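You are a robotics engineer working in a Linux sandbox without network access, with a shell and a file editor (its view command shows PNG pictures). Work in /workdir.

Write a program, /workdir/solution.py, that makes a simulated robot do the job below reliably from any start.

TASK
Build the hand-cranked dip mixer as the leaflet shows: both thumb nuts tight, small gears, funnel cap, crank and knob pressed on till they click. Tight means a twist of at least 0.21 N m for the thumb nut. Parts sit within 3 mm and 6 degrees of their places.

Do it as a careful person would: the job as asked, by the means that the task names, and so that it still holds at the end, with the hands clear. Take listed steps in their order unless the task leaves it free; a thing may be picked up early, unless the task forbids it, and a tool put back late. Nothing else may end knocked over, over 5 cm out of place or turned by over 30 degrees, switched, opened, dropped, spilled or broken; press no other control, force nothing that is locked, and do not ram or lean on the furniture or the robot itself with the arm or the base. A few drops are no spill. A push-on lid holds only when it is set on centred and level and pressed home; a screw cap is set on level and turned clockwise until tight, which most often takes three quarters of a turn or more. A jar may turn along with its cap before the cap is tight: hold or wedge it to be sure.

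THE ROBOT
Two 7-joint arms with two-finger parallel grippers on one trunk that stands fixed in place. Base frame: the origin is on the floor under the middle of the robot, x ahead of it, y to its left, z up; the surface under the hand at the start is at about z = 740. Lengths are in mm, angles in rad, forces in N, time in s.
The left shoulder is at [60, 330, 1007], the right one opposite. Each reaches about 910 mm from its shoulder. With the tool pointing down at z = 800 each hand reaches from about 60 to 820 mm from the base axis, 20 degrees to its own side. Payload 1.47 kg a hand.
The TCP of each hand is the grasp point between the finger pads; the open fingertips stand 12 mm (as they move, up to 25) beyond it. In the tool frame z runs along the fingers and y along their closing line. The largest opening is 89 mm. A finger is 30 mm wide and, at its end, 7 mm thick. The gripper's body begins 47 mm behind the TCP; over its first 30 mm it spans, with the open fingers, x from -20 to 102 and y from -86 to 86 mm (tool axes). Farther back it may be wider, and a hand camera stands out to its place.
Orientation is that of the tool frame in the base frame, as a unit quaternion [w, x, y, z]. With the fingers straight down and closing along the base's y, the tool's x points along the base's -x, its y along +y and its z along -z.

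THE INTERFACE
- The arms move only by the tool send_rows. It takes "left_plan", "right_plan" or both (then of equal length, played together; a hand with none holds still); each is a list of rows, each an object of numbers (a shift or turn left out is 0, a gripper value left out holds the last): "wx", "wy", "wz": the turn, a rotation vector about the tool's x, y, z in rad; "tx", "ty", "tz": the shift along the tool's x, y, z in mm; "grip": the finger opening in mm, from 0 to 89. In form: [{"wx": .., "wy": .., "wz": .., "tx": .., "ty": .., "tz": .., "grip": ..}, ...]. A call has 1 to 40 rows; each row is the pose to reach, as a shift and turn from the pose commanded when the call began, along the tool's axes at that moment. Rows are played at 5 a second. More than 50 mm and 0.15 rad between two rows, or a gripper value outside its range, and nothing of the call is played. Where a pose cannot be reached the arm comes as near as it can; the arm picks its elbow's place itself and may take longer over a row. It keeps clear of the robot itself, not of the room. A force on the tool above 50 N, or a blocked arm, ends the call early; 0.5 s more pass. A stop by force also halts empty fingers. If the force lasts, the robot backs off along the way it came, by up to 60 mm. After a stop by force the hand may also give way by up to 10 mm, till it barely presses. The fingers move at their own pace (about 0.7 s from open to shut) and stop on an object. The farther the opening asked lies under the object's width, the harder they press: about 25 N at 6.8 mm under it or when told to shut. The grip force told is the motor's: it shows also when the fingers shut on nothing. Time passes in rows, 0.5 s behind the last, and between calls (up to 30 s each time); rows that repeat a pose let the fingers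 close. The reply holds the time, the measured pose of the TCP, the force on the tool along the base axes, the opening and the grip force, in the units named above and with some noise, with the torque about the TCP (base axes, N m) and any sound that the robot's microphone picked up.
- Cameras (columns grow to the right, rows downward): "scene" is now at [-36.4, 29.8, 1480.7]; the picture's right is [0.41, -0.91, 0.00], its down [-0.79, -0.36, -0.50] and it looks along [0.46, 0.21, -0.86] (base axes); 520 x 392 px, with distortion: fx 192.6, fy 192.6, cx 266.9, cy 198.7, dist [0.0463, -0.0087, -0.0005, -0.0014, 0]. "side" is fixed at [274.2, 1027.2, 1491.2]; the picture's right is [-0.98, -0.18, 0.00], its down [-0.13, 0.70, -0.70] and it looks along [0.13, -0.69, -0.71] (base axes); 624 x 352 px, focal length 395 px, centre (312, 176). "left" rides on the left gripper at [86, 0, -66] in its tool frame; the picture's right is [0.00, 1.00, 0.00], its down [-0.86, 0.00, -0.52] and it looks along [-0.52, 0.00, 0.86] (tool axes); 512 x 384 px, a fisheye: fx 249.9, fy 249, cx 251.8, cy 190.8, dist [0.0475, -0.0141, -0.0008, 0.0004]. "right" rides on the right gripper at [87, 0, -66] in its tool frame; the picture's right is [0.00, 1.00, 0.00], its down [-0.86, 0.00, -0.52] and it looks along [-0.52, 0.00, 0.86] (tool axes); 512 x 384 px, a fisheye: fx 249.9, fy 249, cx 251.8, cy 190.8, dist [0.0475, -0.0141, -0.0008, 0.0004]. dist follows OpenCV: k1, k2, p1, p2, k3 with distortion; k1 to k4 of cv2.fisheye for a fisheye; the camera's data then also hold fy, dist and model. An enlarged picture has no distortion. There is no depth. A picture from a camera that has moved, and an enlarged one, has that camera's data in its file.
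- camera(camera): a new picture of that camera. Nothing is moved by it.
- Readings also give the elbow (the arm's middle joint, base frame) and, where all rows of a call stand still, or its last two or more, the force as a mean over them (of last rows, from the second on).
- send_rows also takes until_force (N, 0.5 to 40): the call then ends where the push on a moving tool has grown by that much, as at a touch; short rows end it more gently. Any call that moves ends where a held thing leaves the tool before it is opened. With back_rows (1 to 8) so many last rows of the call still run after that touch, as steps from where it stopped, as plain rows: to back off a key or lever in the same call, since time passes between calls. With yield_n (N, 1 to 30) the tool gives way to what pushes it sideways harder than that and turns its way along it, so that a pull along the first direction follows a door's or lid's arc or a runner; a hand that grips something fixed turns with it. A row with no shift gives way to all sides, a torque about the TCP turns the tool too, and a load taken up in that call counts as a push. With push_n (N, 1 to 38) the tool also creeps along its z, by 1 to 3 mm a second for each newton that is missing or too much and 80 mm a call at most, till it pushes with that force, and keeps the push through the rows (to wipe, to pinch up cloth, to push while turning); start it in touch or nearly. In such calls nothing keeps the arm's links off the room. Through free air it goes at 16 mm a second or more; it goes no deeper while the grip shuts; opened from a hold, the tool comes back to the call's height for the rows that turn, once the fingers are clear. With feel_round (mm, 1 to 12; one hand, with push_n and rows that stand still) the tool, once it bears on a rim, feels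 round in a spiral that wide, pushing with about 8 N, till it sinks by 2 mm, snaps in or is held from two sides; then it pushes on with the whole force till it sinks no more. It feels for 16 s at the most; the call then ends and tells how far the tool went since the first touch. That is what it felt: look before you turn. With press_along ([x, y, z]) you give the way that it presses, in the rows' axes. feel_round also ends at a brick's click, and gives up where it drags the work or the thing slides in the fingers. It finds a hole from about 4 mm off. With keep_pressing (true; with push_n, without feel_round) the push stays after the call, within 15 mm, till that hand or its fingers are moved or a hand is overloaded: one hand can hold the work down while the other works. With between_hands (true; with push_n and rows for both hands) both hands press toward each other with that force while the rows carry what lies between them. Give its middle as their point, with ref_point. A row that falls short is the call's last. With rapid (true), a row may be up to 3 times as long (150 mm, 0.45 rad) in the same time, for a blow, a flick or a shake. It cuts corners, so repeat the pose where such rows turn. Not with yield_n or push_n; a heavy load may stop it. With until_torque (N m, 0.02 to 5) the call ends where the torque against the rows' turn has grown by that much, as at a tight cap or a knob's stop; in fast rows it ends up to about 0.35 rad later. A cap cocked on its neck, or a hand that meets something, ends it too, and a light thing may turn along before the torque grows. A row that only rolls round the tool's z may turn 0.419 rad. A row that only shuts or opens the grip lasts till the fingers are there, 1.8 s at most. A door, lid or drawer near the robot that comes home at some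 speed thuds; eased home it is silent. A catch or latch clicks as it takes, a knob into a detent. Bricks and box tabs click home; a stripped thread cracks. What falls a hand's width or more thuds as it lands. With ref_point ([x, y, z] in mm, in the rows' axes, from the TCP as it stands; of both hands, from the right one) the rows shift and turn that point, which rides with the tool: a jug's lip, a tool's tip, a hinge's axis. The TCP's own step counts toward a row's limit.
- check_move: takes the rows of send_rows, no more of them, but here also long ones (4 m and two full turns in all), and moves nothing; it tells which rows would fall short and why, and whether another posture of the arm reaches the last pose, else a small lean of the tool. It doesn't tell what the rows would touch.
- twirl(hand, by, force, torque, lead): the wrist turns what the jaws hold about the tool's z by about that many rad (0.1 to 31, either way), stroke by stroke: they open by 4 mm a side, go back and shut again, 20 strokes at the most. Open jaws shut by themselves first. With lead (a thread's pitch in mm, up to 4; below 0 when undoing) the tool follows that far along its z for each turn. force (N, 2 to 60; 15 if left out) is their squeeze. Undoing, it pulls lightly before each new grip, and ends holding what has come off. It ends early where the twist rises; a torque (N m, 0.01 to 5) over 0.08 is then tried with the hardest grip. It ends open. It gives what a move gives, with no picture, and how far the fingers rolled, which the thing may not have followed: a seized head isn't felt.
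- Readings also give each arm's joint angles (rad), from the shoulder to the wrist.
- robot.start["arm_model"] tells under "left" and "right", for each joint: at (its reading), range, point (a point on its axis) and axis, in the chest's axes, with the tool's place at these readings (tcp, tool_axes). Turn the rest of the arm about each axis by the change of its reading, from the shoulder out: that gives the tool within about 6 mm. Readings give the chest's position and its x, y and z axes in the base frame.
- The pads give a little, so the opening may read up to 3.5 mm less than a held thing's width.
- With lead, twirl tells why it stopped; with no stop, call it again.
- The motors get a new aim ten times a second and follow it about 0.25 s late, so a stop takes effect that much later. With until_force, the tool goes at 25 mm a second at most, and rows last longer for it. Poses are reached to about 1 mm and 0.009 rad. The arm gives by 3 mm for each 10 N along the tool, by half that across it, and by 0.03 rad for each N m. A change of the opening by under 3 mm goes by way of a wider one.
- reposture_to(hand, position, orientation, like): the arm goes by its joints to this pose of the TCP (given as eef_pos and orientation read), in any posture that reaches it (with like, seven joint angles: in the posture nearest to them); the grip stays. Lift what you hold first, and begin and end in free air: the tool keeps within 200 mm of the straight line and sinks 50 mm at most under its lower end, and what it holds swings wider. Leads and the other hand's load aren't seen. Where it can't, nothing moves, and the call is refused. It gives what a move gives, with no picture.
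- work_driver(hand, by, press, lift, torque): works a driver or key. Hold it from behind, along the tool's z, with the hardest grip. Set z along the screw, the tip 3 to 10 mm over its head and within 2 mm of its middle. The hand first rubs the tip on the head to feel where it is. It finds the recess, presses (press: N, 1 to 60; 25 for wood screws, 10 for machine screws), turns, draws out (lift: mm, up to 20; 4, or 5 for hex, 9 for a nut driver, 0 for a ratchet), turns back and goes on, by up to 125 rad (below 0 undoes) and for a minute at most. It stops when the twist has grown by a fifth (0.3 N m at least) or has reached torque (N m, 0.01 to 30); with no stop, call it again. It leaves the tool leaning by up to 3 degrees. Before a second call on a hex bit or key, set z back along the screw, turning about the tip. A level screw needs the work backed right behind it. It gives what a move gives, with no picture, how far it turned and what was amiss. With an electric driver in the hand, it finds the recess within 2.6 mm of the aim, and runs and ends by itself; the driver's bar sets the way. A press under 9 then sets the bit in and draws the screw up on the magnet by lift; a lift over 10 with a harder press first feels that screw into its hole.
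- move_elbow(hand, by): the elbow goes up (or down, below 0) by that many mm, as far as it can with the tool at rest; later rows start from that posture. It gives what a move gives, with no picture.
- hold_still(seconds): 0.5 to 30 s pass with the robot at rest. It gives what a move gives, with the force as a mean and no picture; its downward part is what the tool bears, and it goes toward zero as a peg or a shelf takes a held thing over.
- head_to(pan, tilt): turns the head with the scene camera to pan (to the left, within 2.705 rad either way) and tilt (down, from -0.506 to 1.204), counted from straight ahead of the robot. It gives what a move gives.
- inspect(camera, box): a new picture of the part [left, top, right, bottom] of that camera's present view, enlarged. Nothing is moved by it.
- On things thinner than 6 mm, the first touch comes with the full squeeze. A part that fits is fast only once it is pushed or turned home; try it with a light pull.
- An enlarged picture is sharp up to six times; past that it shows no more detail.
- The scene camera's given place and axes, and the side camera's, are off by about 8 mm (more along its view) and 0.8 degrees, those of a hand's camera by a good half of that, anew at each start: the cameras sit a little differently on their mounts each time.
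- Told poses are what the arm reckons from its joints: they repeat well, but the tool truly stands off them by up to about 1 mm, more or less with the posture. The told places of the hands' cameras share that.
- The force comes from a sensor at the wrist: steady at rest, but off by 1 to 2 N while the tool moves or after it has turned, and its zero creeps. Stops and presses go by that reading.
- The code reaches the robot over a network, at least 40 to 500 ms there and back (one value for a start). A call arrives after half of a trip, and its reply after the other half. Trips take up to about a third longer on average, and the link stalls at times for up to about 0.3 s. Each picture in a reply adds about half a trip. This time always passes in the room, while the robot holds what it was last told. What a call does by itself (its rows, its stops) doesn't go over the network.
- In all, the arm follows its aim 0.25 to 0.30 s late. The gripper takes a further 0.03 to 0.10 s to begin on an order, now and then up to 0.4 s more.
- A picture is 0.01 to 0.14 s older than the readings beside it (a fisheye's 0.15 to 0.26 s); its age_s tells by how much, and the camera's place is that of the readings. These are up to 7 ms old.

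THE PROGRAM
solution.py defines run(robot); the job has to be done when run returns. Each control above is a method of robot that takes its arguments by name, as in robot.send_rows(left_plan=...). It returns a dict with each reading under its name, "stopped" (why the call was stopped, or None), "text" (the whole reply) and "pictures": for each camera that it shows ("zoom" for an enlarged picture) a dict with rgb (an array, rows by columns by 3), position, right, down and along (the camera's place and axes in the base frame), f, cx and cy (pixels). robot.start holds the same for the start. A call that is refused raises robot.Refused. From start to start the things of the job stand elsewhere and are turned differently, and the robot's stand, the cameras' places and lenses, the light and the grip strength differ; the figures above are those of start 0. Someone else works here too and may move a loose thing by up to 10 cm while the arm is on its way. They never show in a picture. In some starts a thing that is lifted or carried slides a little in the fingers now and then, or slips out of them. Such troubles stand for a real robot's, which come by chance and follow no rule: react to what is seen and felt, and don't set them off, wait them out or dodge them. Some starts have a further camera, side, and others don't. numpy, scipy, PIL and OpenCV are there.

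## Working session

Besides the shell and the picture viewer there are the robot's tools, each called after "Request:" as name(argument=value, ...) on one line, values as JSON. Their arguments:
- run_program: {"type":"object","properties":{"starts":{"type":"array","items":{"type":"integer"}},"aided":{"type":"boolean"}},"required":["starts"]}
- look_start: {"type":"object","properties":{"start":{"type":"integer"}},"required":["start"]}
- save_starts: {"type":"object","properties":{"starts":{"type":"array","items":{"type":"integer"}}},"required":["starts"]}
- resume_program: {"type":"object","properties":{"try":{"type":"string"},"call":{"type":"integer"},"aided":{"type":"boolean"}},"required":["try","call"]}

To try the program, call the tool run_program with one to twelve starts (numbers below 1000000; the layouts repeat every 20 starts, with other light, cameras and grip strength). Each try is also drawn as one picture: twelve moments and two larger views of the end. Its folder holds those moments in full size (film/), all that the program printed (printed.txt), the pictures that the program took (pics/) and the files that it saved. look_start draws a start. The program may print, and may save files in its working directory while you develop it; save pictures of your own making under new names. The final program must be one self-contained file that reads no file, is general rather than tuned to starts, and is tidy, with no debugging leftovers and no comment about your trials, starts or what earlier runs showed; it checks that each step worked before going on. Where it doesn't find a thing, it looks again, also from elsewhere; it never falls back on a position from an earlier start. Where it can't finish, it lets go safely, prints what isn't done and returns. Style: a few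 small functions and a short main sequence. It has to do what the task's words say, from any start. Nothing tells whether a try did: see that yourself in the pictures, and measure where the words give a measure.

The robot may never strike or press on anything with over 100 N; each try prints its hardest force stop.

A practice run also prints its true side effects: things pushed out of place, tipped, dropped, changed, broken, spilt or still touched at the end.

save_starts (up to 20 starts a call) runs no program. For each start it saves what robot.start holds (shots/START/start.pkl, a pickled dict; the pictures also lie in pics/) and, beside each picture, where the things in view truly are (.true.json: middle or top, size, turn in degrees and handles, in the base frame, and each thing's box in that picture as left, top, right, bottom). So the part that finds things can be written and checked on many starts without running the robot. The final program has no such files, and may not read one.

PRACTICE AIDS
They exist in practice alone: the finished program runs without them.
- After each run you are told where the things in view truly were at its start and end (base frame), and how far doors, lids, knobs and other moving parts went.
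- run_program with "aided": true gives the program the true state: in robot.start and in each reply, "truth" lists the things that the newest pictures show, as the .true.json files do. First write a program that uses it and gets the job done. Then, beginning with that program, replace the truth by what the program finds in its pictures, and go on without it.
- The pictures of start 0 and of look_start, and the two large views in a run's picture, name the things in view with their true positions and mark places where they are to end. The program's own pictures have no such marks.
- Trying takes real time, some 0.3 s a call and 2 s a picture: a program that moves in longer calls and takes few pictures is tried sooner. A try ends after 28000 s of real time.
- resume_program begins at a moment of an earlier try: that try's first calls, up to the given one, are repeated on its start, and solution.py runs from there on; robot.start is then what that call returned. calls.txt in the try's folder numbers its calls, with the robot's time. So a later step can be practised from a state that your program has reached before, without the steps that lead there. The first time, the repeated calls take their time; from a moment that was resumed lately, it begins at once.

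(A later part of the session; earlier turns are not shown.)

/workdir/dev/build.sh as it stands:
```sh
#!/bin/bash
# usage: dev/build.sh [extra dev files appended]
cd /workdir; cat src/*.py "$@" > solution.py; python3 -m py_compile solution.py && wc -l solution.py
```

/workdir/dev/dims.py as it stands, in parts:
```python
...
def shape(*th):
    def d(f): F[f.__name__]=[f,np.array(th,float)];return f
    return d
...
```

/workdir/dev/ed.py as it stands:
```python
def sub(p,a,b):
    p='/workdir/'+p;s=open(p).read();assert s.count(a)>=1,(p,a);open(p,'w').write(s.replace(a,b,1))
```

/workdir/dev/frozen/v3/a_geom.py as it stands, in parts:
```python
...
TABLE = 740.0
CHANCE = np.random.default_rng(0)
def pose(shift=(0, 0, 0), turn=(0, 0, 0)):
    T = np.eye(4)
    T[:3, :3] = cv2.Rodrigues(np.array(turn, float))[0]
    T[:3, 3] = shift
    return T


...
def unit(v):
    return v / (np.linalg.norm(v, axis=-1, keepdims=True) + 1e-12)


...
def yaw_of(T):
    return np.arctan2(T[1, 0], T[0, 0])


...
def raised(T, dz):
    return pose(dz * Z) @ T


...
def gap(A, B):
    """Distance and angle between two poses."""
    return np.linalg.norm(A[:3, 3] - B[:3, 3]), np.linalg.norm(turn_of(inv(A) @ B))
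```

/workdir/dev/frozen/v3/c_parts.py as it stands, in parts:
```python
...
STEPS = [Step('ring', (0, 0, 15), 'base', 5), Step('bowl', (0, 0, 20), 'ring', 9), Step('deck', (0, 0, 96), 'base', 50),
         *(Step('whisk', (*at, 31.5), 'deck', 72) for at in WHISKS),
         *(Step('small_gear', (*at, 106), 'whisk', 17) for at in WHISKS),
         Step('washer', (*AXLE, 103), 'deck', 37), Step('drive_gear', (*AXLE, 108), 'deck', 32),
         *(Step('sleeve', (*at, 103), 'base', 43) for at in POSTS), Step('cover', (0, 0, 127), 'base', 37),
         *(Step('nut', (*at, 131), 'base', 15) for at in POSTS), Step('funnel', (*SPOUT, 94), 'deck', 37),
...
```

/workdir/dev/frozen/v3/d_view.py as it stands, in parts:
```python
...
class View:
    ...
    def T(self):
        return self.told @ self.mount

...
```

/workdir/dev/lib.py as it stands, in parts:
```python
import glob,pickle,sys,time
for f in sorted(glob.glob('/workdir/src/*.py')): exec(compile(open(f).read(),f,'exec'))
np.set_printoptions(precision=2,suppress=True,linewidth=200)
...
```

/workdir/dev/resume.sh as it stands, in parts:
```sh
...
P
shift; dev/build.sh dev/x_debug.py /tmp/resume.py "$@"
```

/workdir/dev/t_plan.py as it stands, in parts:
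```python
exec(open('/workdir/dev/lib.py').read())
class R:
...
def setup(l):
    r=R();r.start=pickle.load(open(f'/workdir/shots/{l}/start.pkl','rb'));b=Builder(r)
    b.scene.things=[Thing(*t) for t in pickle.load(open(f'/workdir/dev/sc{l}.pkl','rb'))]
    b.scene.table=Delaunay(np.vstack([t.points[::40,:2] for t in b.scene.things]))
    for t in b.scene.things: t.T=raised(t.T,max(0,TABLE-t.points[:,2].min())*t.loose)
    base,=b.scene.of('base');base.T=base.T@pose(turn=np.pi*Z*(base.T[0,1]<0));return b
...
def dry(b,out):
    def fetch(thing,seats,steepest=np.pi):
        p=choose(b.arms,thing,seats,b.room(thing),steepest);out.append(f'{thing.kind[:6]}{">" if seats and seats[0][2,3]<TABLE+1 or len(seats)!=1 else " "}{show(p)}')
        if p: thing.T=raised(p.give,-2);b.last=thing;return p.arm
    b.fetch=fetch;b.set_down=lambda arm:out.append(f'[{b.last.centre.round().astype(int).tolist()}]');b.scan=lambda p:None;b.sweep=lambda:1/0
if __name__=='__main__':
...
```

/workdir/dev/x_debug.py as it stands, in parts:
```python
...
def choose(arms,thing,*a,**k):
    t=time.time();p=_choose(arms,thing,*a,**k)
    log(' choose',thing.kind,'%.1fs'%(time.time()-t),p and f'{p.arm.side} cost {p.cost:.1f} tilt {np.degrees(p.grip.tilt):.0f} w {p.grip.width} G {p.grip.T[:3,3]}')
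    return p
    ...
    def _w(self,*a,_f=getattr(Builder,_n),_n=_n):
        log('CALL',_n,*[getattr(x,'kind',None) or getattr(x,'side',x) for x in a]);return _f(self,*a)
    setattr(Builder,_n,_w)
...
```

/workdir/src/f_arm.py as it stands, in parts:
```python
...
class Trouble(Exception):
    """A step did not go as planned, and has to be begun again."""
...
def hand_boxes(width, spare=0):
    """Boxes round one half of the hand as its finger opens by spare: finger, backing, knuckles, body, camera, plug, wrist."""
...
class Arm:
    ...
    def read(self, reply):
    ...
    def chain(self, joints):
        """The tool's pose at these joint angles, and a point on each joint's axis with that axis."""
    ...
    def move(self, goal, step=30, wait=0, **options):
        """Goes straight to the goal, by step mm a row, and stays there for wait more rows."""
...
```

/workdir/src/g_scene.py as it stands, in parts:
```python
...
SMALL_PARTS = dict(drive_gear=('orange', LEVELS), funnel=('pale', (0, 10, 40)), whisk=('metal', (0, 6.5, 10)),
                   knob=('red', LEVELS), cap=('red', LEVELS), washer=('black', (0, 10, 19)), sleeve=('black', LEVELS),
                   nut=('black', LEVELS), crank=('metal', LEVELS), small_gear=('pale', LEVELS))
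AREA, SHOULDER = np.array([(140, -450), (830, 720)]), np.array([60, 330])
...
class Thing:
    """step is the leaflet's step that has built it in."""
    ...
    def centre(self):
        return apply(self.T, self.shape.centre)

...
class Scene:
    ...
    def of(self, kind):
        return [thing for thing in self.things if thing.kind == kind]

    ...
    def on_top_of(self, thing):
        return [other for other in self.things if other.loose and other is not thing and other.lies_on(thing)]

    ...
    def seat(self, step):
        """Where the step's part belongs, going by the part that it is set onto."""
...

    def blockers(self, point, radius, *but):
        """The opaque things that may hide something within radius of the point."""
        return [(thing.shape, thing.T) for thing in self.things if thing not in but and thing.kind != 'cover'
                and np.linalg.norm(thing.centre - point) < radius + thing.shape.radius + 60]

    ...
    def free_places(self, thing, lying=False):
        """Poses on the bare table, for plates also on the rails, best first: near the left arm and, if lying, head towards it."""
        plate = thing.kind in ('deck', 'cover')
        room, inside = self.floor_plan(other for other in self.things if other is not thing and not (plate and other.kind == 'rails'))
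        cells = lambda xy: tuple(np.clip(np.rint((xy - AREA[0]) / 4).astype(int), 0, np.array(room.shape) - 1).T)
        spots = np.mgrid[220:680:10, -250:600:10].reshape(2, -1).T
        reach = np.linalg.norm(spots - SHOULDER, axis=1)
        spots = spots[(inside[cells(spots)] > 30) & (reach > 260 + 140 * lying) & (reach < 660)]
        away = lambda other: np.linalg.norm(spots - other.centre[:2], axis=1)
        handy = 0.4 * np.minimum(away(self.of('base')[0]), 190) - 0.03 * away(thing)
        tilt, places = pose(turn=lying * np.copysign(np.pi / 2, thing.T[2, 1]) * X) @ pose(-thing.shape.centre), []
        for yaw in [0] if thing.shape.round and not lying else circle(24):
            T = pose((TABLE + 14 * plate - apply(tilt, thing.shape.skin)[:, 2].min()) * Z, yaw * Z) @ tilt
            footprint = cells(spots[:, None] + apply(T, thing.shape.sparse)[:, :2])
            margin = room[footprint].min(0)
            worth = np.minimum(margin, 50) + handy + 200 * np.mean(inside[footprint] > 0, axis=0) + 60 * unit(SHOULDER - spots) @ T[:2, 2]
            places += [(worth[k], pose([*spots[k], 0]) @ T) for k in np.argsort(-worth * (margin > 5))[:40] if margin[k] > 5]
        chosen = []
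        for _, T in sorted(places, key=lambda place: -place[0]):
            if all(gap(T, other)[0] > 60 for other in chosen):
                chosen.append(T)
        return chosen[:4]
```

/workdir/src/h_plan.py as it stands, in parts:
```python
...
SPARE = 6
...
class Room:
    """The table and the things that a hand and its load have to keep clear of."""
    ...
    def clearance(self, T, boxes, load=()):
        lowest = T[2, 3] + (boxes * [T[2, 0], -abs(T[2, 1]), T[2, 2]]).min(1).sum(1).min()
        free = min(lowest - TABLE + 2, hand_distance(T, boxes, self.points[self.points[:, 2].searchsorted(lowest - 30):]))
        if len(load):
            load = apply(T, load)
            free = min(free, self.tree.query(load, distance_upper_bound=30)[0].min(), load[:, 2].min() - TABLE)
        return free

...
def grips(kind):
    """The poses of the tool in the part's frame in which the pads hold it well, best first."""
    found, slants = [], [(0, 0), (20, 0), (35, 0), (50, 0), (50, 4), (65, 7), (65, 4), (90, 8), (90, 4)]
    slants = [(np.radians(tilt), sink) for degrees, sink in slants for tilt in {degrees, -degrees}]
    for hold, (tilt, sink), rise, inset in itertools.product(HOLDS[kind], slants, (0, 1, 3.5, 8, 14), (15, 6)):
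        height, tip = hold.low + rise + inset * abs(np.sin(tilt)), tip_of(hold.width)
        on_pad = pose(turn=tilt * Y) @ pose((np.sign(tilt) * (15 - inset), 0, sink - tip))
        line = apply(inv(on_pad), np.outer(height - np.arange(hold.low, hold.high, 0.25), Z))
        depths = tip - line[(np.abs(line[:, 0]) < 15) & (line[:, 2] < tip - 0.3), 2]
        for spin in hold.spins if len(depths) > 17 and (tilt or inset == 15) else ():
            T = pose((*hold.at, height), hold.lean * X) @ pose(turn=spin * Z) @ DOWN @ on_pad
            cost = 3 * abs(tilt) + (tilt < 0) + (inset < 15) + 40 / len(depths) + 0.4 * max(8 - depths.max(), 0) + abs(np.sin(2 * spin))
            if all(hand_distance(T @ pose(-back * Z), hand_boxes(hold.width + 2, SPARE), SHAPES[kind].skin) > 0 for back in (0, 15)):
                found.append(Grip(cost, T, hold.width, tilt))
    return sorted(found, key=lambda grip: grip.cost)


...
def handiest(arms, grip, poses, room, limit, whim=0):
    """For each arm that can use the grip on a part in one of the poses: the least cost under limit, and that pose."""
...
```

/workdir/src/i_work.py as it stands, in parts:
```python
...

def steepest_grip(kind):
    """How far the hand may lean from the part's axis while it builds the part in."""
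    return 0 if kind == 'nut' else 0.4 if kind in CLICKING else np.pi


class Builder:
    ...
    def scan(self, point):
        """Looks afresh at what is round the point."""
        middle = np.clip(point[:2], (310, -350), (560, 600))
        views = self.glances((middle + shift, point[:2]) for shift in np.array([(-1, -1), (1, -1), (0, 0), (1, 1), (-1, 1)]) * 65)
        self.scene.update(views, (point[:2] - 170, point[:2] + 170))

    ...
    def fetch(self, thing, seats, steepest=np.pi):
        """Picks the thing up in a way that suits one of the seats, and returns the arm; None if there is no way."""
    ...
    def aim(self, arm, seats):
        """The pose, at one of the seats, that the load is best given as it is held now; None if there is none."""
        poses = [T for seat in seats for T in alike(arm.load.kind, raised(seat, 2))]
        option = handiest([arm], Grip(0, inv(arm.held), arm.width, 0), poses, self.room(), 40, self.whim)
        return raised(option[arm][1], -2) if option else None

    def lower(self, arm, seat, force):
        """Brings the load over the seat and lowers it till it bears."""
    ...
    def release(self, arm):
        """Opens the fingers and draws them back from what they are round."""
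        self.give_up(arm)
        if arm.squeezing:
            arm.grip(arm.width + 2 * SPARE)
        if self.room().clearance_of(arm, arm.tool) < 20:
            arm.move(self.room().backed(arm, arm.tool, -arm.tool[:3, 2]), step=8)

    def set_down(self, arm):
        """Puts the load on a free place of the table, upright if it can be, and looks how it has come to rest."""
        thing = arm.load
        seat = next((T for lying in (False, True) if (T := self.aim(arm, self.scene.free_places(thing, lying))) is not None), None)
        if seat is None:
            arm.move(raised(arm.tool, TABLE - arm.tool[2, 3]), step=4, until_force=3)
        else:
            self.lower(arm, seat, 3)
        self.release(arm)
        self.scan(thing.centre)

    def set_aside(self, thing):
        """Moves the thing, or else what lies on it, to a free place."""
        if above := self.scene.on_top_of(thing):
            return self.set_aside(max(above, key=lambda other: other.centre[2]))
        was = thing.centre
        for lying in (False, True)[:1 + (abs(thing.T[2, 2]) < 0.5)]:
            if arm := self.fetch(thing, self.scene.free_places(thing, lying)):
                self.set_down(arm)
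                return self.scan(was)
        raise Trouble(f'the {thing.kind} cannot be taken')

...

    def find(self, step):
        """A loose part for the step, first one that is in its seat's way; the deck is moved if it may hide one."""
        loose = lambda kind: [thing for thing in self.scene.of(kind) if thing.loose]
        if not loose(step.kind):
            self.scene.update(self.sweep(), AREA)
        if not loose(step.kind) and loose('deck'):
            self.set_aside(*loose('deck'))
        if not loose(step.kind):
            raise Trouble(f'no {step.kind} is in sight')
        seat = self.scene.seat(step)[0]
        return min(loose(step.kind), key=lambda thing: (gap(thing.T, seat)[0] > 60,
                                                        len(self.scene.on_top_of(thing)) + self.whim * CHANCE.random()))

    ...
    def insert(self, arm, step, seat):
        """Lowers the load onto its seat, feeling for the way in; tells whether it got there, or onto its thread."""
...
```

```bash
cd /workdir && cat > /tmp/t6.py <<'P'
exec(open('/workdir/dev/t_plan.py').read().split("if __name__")[0])
for k in('crank','whisk','sleeve','nut','small_gear','knob','cap','washer','drive_gear','funnel'):
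    d={}
    for g in grips(k): d.setdefault((round(np.degrees(g.tilt)),g.width),g.cost)
    print(k,len(grips(k)),' '.join(f'{t}{"w" if w==77 else ""}:{c:.1f}' for (t,w),c in sorted(d.items())))
b=setup(6);th,=b.scene.of('crank');print(th.T.round(2),th.centre)
P
OMP_NUM_THREADS=1 python3 /tmp/t6.py; sed 's#/workdir/src/#/workdir/dev/frozen/v2/#' dev/lib.py | grep -v '^PARTS=' > /tmp/lib2.py;  sed 's#/workdir/dev/lib.py#/tmp/lib2.py#' dev/t_plan.py > /tmp/t_plan2.py; OMP_NUM_THREADS=1 python3 /tmp/t_plan2.py 6 | grep -o 'cap.*'
```

```text
crank 286 -90:6.4 -90w:6.7 -65:5.5 -65w:6.4 -50:5.3 -50w:5.9 -35:4.8 -35w:6.6 -20:3.2 -20w:4.7 0:0.7 0w:1.1 20:2.2 20w:3.7 35:3.8 35w:5.6 50:4.3 50w:4.9 65:4.5 65w:5.4 90:5.4 90w:5.7
whisk 81 -90:6.5 -65:6.0 -50:5.4 -35:5.3 -20:4.0 0:0.8 20:3.0 35:4.3 50:4.4 65:5.0 90:5.5
sleeve 145 -90:6.2 -65:4.9 -50:4.3 -35:3.7 -20:2.7 0:0.5 20:1.7 35:2.7 50:3.3 65:3.9 90:5.2
nut 87 -90:7.1 -65:6.4 -50:6.0 -35:6.1 -20:4.6 0:1.4 20:3.6 35:5.1 50:5.0 65:5.4 90:6.1
small_gear 17 -90:7.2 -65:8.8 -20:5.3 0:2.0 20:4.3 35:5.9 65:7.0 90:6.2
knob 149 -90:6.2 -65:4.9 -50:4.2 -35:3.6 -20:2.7 0:0.5 20:1.7 35:2.6 50:3.2 65:3.9 90:5.2
cap 57 -90:6.9 -65:6.6 -50:6.5 -35:7.7 -20:5.6 0:1.2 20:4.6 35:6.7 50:5.5 65:5.6 90:5.9
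washer 36 -90:7.4 -65:7.3 -50:7.5 0:2.5 50:6.5 65:6.3 90:6.4
drive_gear 161 -90:6.1 -65:4.8 -50:4.1 -35:3.4 -20:2.5 0:0.4 20:1.5 35:2.4 50:3.1 65:3.8 90:5.1
funnel 77 -90:6.6 -65:6.2 -50:5.5 -35:6.1 -20:4.2 0:1.0 20:3.2 35:5.1 50:4.5 65:5.2 90:5.6
[[   0.48    0.01   -0.88  316.11]
 [   0.87   -0.12    0.48 -139.99]
 [  -0.1    -0.99   -0.07  755.88]
 [   0.      0.      0.      1.  ]] [ 312.23 -108.97  751.97]
cap R0:4 crank None crank>None crank>R90:9 [[330, 10, 753]] crank None crank>R65:10 [[330, 100, 758]] crank L0:3 knob R0:2
```

```bash
cd /workdir && python3 - <<'P'
import sys;sys.path.insert(0,'dev')
from ed import sub
sub('src/g_scene.py',"- 0.03 * away(thing)\n","- 0.03 * away(thing) + 5 * CHANCE.random(len(spots))\n")
sub('src/g_scene.py',"if all(gap(T, other)[0] > 60 for other in chosen):","if all(np.any(np.greater(gap(T, other), (60, 0.9))) for other in chosen):")
sub('src/g_scene.py',"return chosen[:4]","return chosen[:4 if thing.shape.round else 16]")
sub('src/h_plan.py',"(90, 8), (90, 4)]","(90, 8), (90, 4), (120, 6), (140, 4)]")
sub('src/i_work.py','''def steepest_grip(kind):''','''def ways_to_rest(thing):
    """Whether the thing may be put down standing (False) or lying (True), in the order to try."""
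    return [True] if thing.kind == 'whisk' else [False] if thing.T[2, 2] > 0.5 else [False, True]


def steepest_grip(kind):''')
sub('src/i_work.py',"for lying in (False, True) if (T","for lying in ways_to_rest(thing) if (T")
sub('src/i_work.py',"for lying in (False, True)[:1 + (abs(thing.T[2, 2]) < 0.5)]:","for lying in ways_to_rest(thing):")
P
export OMP_NUM_THREADS=1 OPENBLAS_NUM_THREADS=1; (python3 dev/t_plan.py 0 6 3 > /tmp/a.log 2>&1 & python3 dev/t_plan.py 11 14 7 > /tmp/b.log 2>&1; wait); cat /tmp/a.log /tmp/b.log | sed -E 's/small_/sg/g; s/drive_/dg/g; s/sleeve/sl/g; s/whisk/wh/g; s/washer/wa/g; s/funnel/fu/g'
```

```text
0 42s wh>L90:16 [[580, 430, 756]] ring L0:4 bowl L0:3 deck L0:1 wh R0:2 wh L-65:16 sg R0:4 sg L0:4 wa L0:7 dg L0:2 sl L0:3 sl L0:2 cover L0:2 nut L0:3 nut R0:3 fu L0:2 cap L20:8 crank L0:5 knob L-20:7
6 38s ring R0:4 bowl R0:3 deck L0:2 wh R0:2 wh R0:2 sg R0:4 sg R0:4 wa R0:7 dg R0:2 sl L0:2 sl R0:3 cover L0:3 nut L0:4 nut L0:4 fu R0:2 cap L0:4 crank None crank>None crank>R90:11 [[350, 50, 753]] crank None crank>None crank>R90:7 [[360, 60, 753]] crank None crank>None crank>R90:7 [[340, 20, 753]] crank None crank>L65:14 [[340, 20, 758]] crank R0:3 knob R0:2
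3 35s deck>L0:2 [[430, 480, 776]] ring L0:4 bowl L0:3 deck L0:1 wh R0:2 wh L0:2 sg L0:5 sg R0:4 wa L0:8 dg R0:2 sl L0:3 sl R65:12 cover L0:2 nut R0:4 nut R0:6 fu R0:2 cap R0:4 crank R0:4 knob L0:2
11 39s crank>L0:3 [[620, 100, 758]] deck>L0:1 [[390, 490, 776]] ring L0:4 bowl L0:3 deck L0:1 wh R0:2 wh R0:2 sg R0:4 sg R0:4 wa L0:7 dg L0:2 sl L0:2 sl L0:2 cover L0:2 nut L0:3 nut L0:3 fu R0:2 cap L-20:11 crank None crank>None TROUBLE the crank cannot be taken
14 27s deck>L0:1 [[420, 540, 776]] ring L0:4 bowl L0:3 deck L0:1 wh L0:2 wh R20:5 sg L0:4 sg R20:7 wa L0:7 dg L0:2 sl L0:2 sl L0:2 cover L0:2 nut L0:3 nut R0:4 fu L0:3 crank>L0:6 [[350, 380, 758]] cap L0:4 crank L0:3 knob L0:2
7 33s deck>L20:4 [[300, 450, 776]] ring R0:4 bowl L0:3 deck L0:1 wh L0:2 wh R0:2 sg R0:4 sg R0:4 wa L0:7 dg L0:2 sl R20:5 sl R0:3 cover L0:3 nut L0:3 nut None nut>R20:6 [[330, 270, 748]] nut L0:3 fu R0:2 cap R0:4 crank None crank>R20:5 [[260, 80, 758]] crank L0:3 knob R0:2
```

```bash
cd /workdir && cat > /tmp/t6.py <<'P'
exec(open('/workdir/dev/t_plan.py').read().split("if __name__")[0])
b=setup(6);sc=b.scene
for st in STEPS[:16]:
    t=[t for t in sc.of(st.kind) if t.loose][0];t.T=sc.seat(st)[0];t.step=st
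th,=sc.of('crank');print('base',sc.of('base')[0].centre)
for stage in range(2):
    room=b.room(th);ups=sc.free_places(th);print(th.T.round(2)[:3].tolist());print([(T[:2,3].round().tolist(),round(np.degrees(yaw_of(T)))) for T in ups])
    for g in grips('crank'):
        if g.width==77 and .8<abs(g.tilt)<1.3:
            tk=handiest(b.arms,g,[th.T],room,25)
            if tk:
                gv=handiest(b.arms,g,[raised(T,2) for T in ups],room,25);T=raised(ups[0],2)@g.T
                print(round(np.degrees(g.tilt)),g.T[:3,3].round(),'take',[(a.side,round(c[0],1)) for a,c in tk.items()],'give',[(a.side,round(c[0],1)) for a,c in gv.items()],round(room.clearance(T,hand_boxes(77,SPARE)),1))
    th.T=sc.free_places(th,True)[0]
P
OMP_NUM_THREADS=1 python3 /tmp/t6.py | cut -c1-330 | head -50
```

```text
base [531.01  64.57 813.01]
[[0.48, 0.01, -0.88, 316.11], [0.87, -0.12, 0.48, -139.99], [-0.1, -0.99, -0.07, 755.88]]
[([314.0, 20.0], 0), ([327.0, -2.0], 60), ([353.0, -2.0], 120), ([366.0, 20.0], 180), ([353.0, 42.0], -120), ([327.0, 42.0], -60), ([312.0, 82.0], 45), ([337.0, 75.0], 105), ([348.0, 118.0], -135), ([323.0, 125.0], -75), ([365.0, 93.0], 165), ([315.0, 107.0], -15), ([332.0, 142.0], 45), ([357.0, 135.0], 105), ([375.0, 153.0], 16
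[[0.71, -0.0, -0.71, 325.05], [0.71, 0.0, 0.71, -21.11], [0.0, -1.0, 0.0, 753.0]]
[([324.0, 0.0], 0), ([376.0, -0.0], 180), ([317.0, 8.0], 60), ([343.0, 8.0], 120), ([343.0, 52.0], -120), ([317.0, 52.0], -60), ([314.0, 140.0], 0), ([327.0, 118.0], 60), ([353.0, 118.0], 120), ([366.0, 140.0], 180), ([353.0, 162.0], -120), ([327.0, 162.0], -60), ([314.0, 70.0], 0), ([366.0, 70.0], 180), ([317.0, 178.0], 60), ([
65 [26. -9. 27.] take [('right', np.float64(4.4))] give [] 1.0
65 [26. -9. 28.] take [('right', np.float64(4.4))] give [] 2.0
65 [26. -9. 30.] take [('right', np.float64(4.4))] give [] 4.5
65 [26. -7. 28.] take [('right', np.float64(6.7))] give [('left', np.float64(4.2))] 2.2
65 [26. -7. 29.] take [('right', np.float64(6.7))] give [('left', np.float64(3.4))] 3.2
-65 [26. -9. 27.] take [('right', np.float64(3.4))] give [] -42.9
-65 [26. -9. 28.] take [('right', np.float64(3.4))] give [] -41.9
-65 [26. -9. 30.] take [('right', np.float64(3.4))] give [] -39.4
65 [26. -7. 31.] take [('right', np.float64(6.7))] give [('left', np.float64(2.6))] 5.7
-65 [26. -7. 28.] take [('right', np.float64(5.7))] give [] -41.6
-65 [26. -7. 29.] take [('right', np.float64(5.7))] give [] -40.6
65 [ 26. -11.  28.] take [('right', np.float64(3.0))] give [] 2.3
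-65 [26. -7. 31.] take [('right', np.float64(5.7))] give [] -38.1
-65 [ 26. -11.  28.] take [('right', np.float64(2.0))] give [] -41.6
```

```bash
cd /workdir && python3 - <<'P'
import sys;sys.path.insert(0,'dev')
from ed import sub
sub('src/g_scene.py','''    def blockers(self,''','''    def outlook(self, kind):
        """The seat of the next part of this kind, and what will be standing fast by the time its turn comes."""
        standing, done = [thing for thing in self.things if not thing.loose], [thing.step for thing in self.things]
        for step in (step for step in STEPS if step not in done):
            seat = self.of('base')[0].T @ pose(step.place)
            if step.kind == kind:
                return seat, standing
            standing.append(Thing(step.kind, seat))

    def blockers(self,''')
sub('src/g_scene.py',"near the left arm and, if lying, head towards it.","near the left arm and, if lying, head on its side.")
sub('src/g_scene.py'," + 60 * unit(SHOULDER - spots) @ T[:2, 2]"," + 15 * unit(SHOULDER - spots) @ T[:2, 2]")
sub('src/g_scene.py',"(60, 0.9)))","(60, 0.7)))")
sub('src/g_scene.py',"return chosen[:4 if thing.shape.round else 16]","return chosen[:6 if thing.shape.round and not lying else 20]")
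s=open('src/i_work.py').read()
a=s.index('    def set_down(');b=s.index('    def find(self')
s=s[:a]+'''    def set_down(self, arm, places=()):
        """Puts the load on one of the places, or else on any free one, and looks how it has come to rest."""
        thing = arm.load
        choices = itertools.chain([places], (self.scene.free_places(thing, lying) for lying in ways_to_rest(thing)))
        seat = next((T for places in choices if (T := self.aim(arm, places)) is not None), None)
        if seat is None:
            arm.move(raised(arm.tool, TABLE - arm.tool[2, 3]), step=4, until_force=3)
        else:
            self.lower(arm, seat, 3)
        self.release(arm)
        self.scan(thing.centre)

    def leads_on(self, thing):
        """Whether the thing, when its turn comes, can be taken from where it is to its seat or, if fallen, stood up."""
        seat, standing = self.scene.outlook(thing.kind)
        upright = self.scene.free_places(thing) if len(ways_to_rest(thing)) > 1 else []
        return any(seats and choose(self.arms, thing, seats, Room(standing), steepest)
                   for seats, steepest in (([seat], steepest_grip(thing.kind)), (upright, np.pi)))

    def set_aside(self, thing):
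        """Moves the thing, or else what lies on it, to a free place from which the work can go on."""
        if above := self.scene.on_top_of(thing):
            return self.set_aside(max(above, key=lambda other: other.centre[2]))
        was, room = thing.centre, self.room(thing)
        for lying in ways_to_rest(thing):
            places = self.scene.free_places(thing, lying)
            good = (T for T in places if choose(self.arms, thing, [T], room) and self.leads_on(Thing(thing.kind, T)))
            places = list(itertools.islice(good, 3)) or places
            if arm := self.fetch(thing, places):
                self.set_down(arm, places)
                return self.scan(was)
        raise Trouble(f'the {thing.kind} cannot be taken')

    # -------- building

    def clear_site(self):
        """Sets aside the small parts that the growing mixer would put out of reach."""
        base, = self.scene.of('base')
        for kind in SMALL_PARTS:
            for thing in self.scene.of(kind):
                if np.linalg.norm(thing.centre - base.centre) < 200 and not self.leads_on(thing):
                    self.set_aside(thing)

'''+s[b:]
open('src/i_work.py','w').write(s)
sub('dev/t_plan.py',"b.set_down=lambda arm:","b.set_down=lambda arm,p=():")
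sub('dev/x_debug.py',"getattr(x,'side',x) for x in a]","getattr(x,'side',x) for x in a[:1]]")
P
export OMP_NUM_THREADS=1 OPENBLAS_NUM_THREADS=1; (python3 dev/t_plan.py 0 6 12 > /tmp/a.log 2>&1 & python3 dev/t_plan.py 11 14 7 > /tmp/b.log 2>&1; wait); cat /tmp/a.log /tmp/b.log | sed -E 's/small_/sg/g; s/drive_/dg/g; s/sleeve/sl/g; s/whisk/wh/g; s/washer/wa/g; s/funnel/fu/g'
```

```text
0 57s wh>L90:16 [[580, 430, 756]] ring L0:4 bowl L0:3 deck L0:1 wh R0:2 wh L-65:16 sg R0:4 sg L0:4 wa L0:7 dg L0:2 sl L0:3 sl L0:2 cover L0:2 nut L0:3 nut R0:3 fu L0:2 cap L20:8 crank L0:5 knob L-20:7
6 71s ring R0:4 bowl R0:3 deck L0:2 wh R0:2 wh R0:2 sg R0:4 sg R0:4 wa R0:7 dg R0:2 sl L0:2 sl R0:3 cover L0:3 nut L0:4 nut L0:4 fu R0:2 cap L0:4 crank None crank>None crank>R90:11 [[340, 10, 753]] crank None crank>R65:12 [[330, 80, 758]] crank L0:3 knob R0:2
12 28s crank>L0:6 [[640, 430, 758]] ring L0:4 bowl L0:3 deck L0:1 wh R0:3 wh R0:3 sg L0:4 sg R0:4 wa L0:7 dg L0:2 sl L0:2 sl R0:2 cover L0:2 nut L0:3 nut R0:4 fu L0:2 cap L20:8 crank L0:3 knob L0:2
11 41s crank>L0:4 [[590, 10, 758]] deck>L0:1 [[380, 500, 776]] ring L0:4 bowl L0:3 deck L0:1 wh R0:2 wh R0:2 sg R0:4 sg R0:4 wa L0:7 dg L0:2 sl L0:2 sl L0:2 cover L0:2 nut L0:3 nut L0:3 fu R0:2 cap L-20:11 crank L0:4 knob L0:2
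14 34s deck>L0:1 [[420, 560, 776]] ring L0:4 bowl L0:3 deck L0:1 wh L0:2 wh R20:5 sg L0:4 sg R20:7 wa L0:7 dg L0:2 sl L0:2 sl L0:2 cover L0:2 nut L0:3 nut R0:4 fu L0:3 crank>L0:6 [[340, 310, 758]] cap L0:4 crank L0:3 knob L0:2
7 47s deck>L20:4 [[300, 450, 776]] ring R0:4 bowl L0:3 deck L0:1 wh L0:2 wh R0:2 sg R0:4 sg R0:4 wa L0:7 dg L0:2 sl R20:5 sl R0:3 cover L0:3 nut L0:3 nut None nut>R20:6 [[340, 280, 748]] nut L0:3 fu R0:2 cap R0:4 crank None crank>R20:5 [[240, 60, 758]] crank R0:3 knob R0:2
```

```bash
cd /workdir && dev/build.sh dev/x_debug.py && cp -r src dev/frozen/v4 && (nohup bash -c 'for i in $(seq 1 700); do echo $(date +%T) $(free -m | awk "/Mem/{print \$3}") $(ps -eo rss,comm --sort=-rss | head -4 | tail -3 | awk "{print int(\$1/1024)}"); sleep 10; done' > /tmp/mem.log 2>&1 &)
```

```text
1514 solution.py
```

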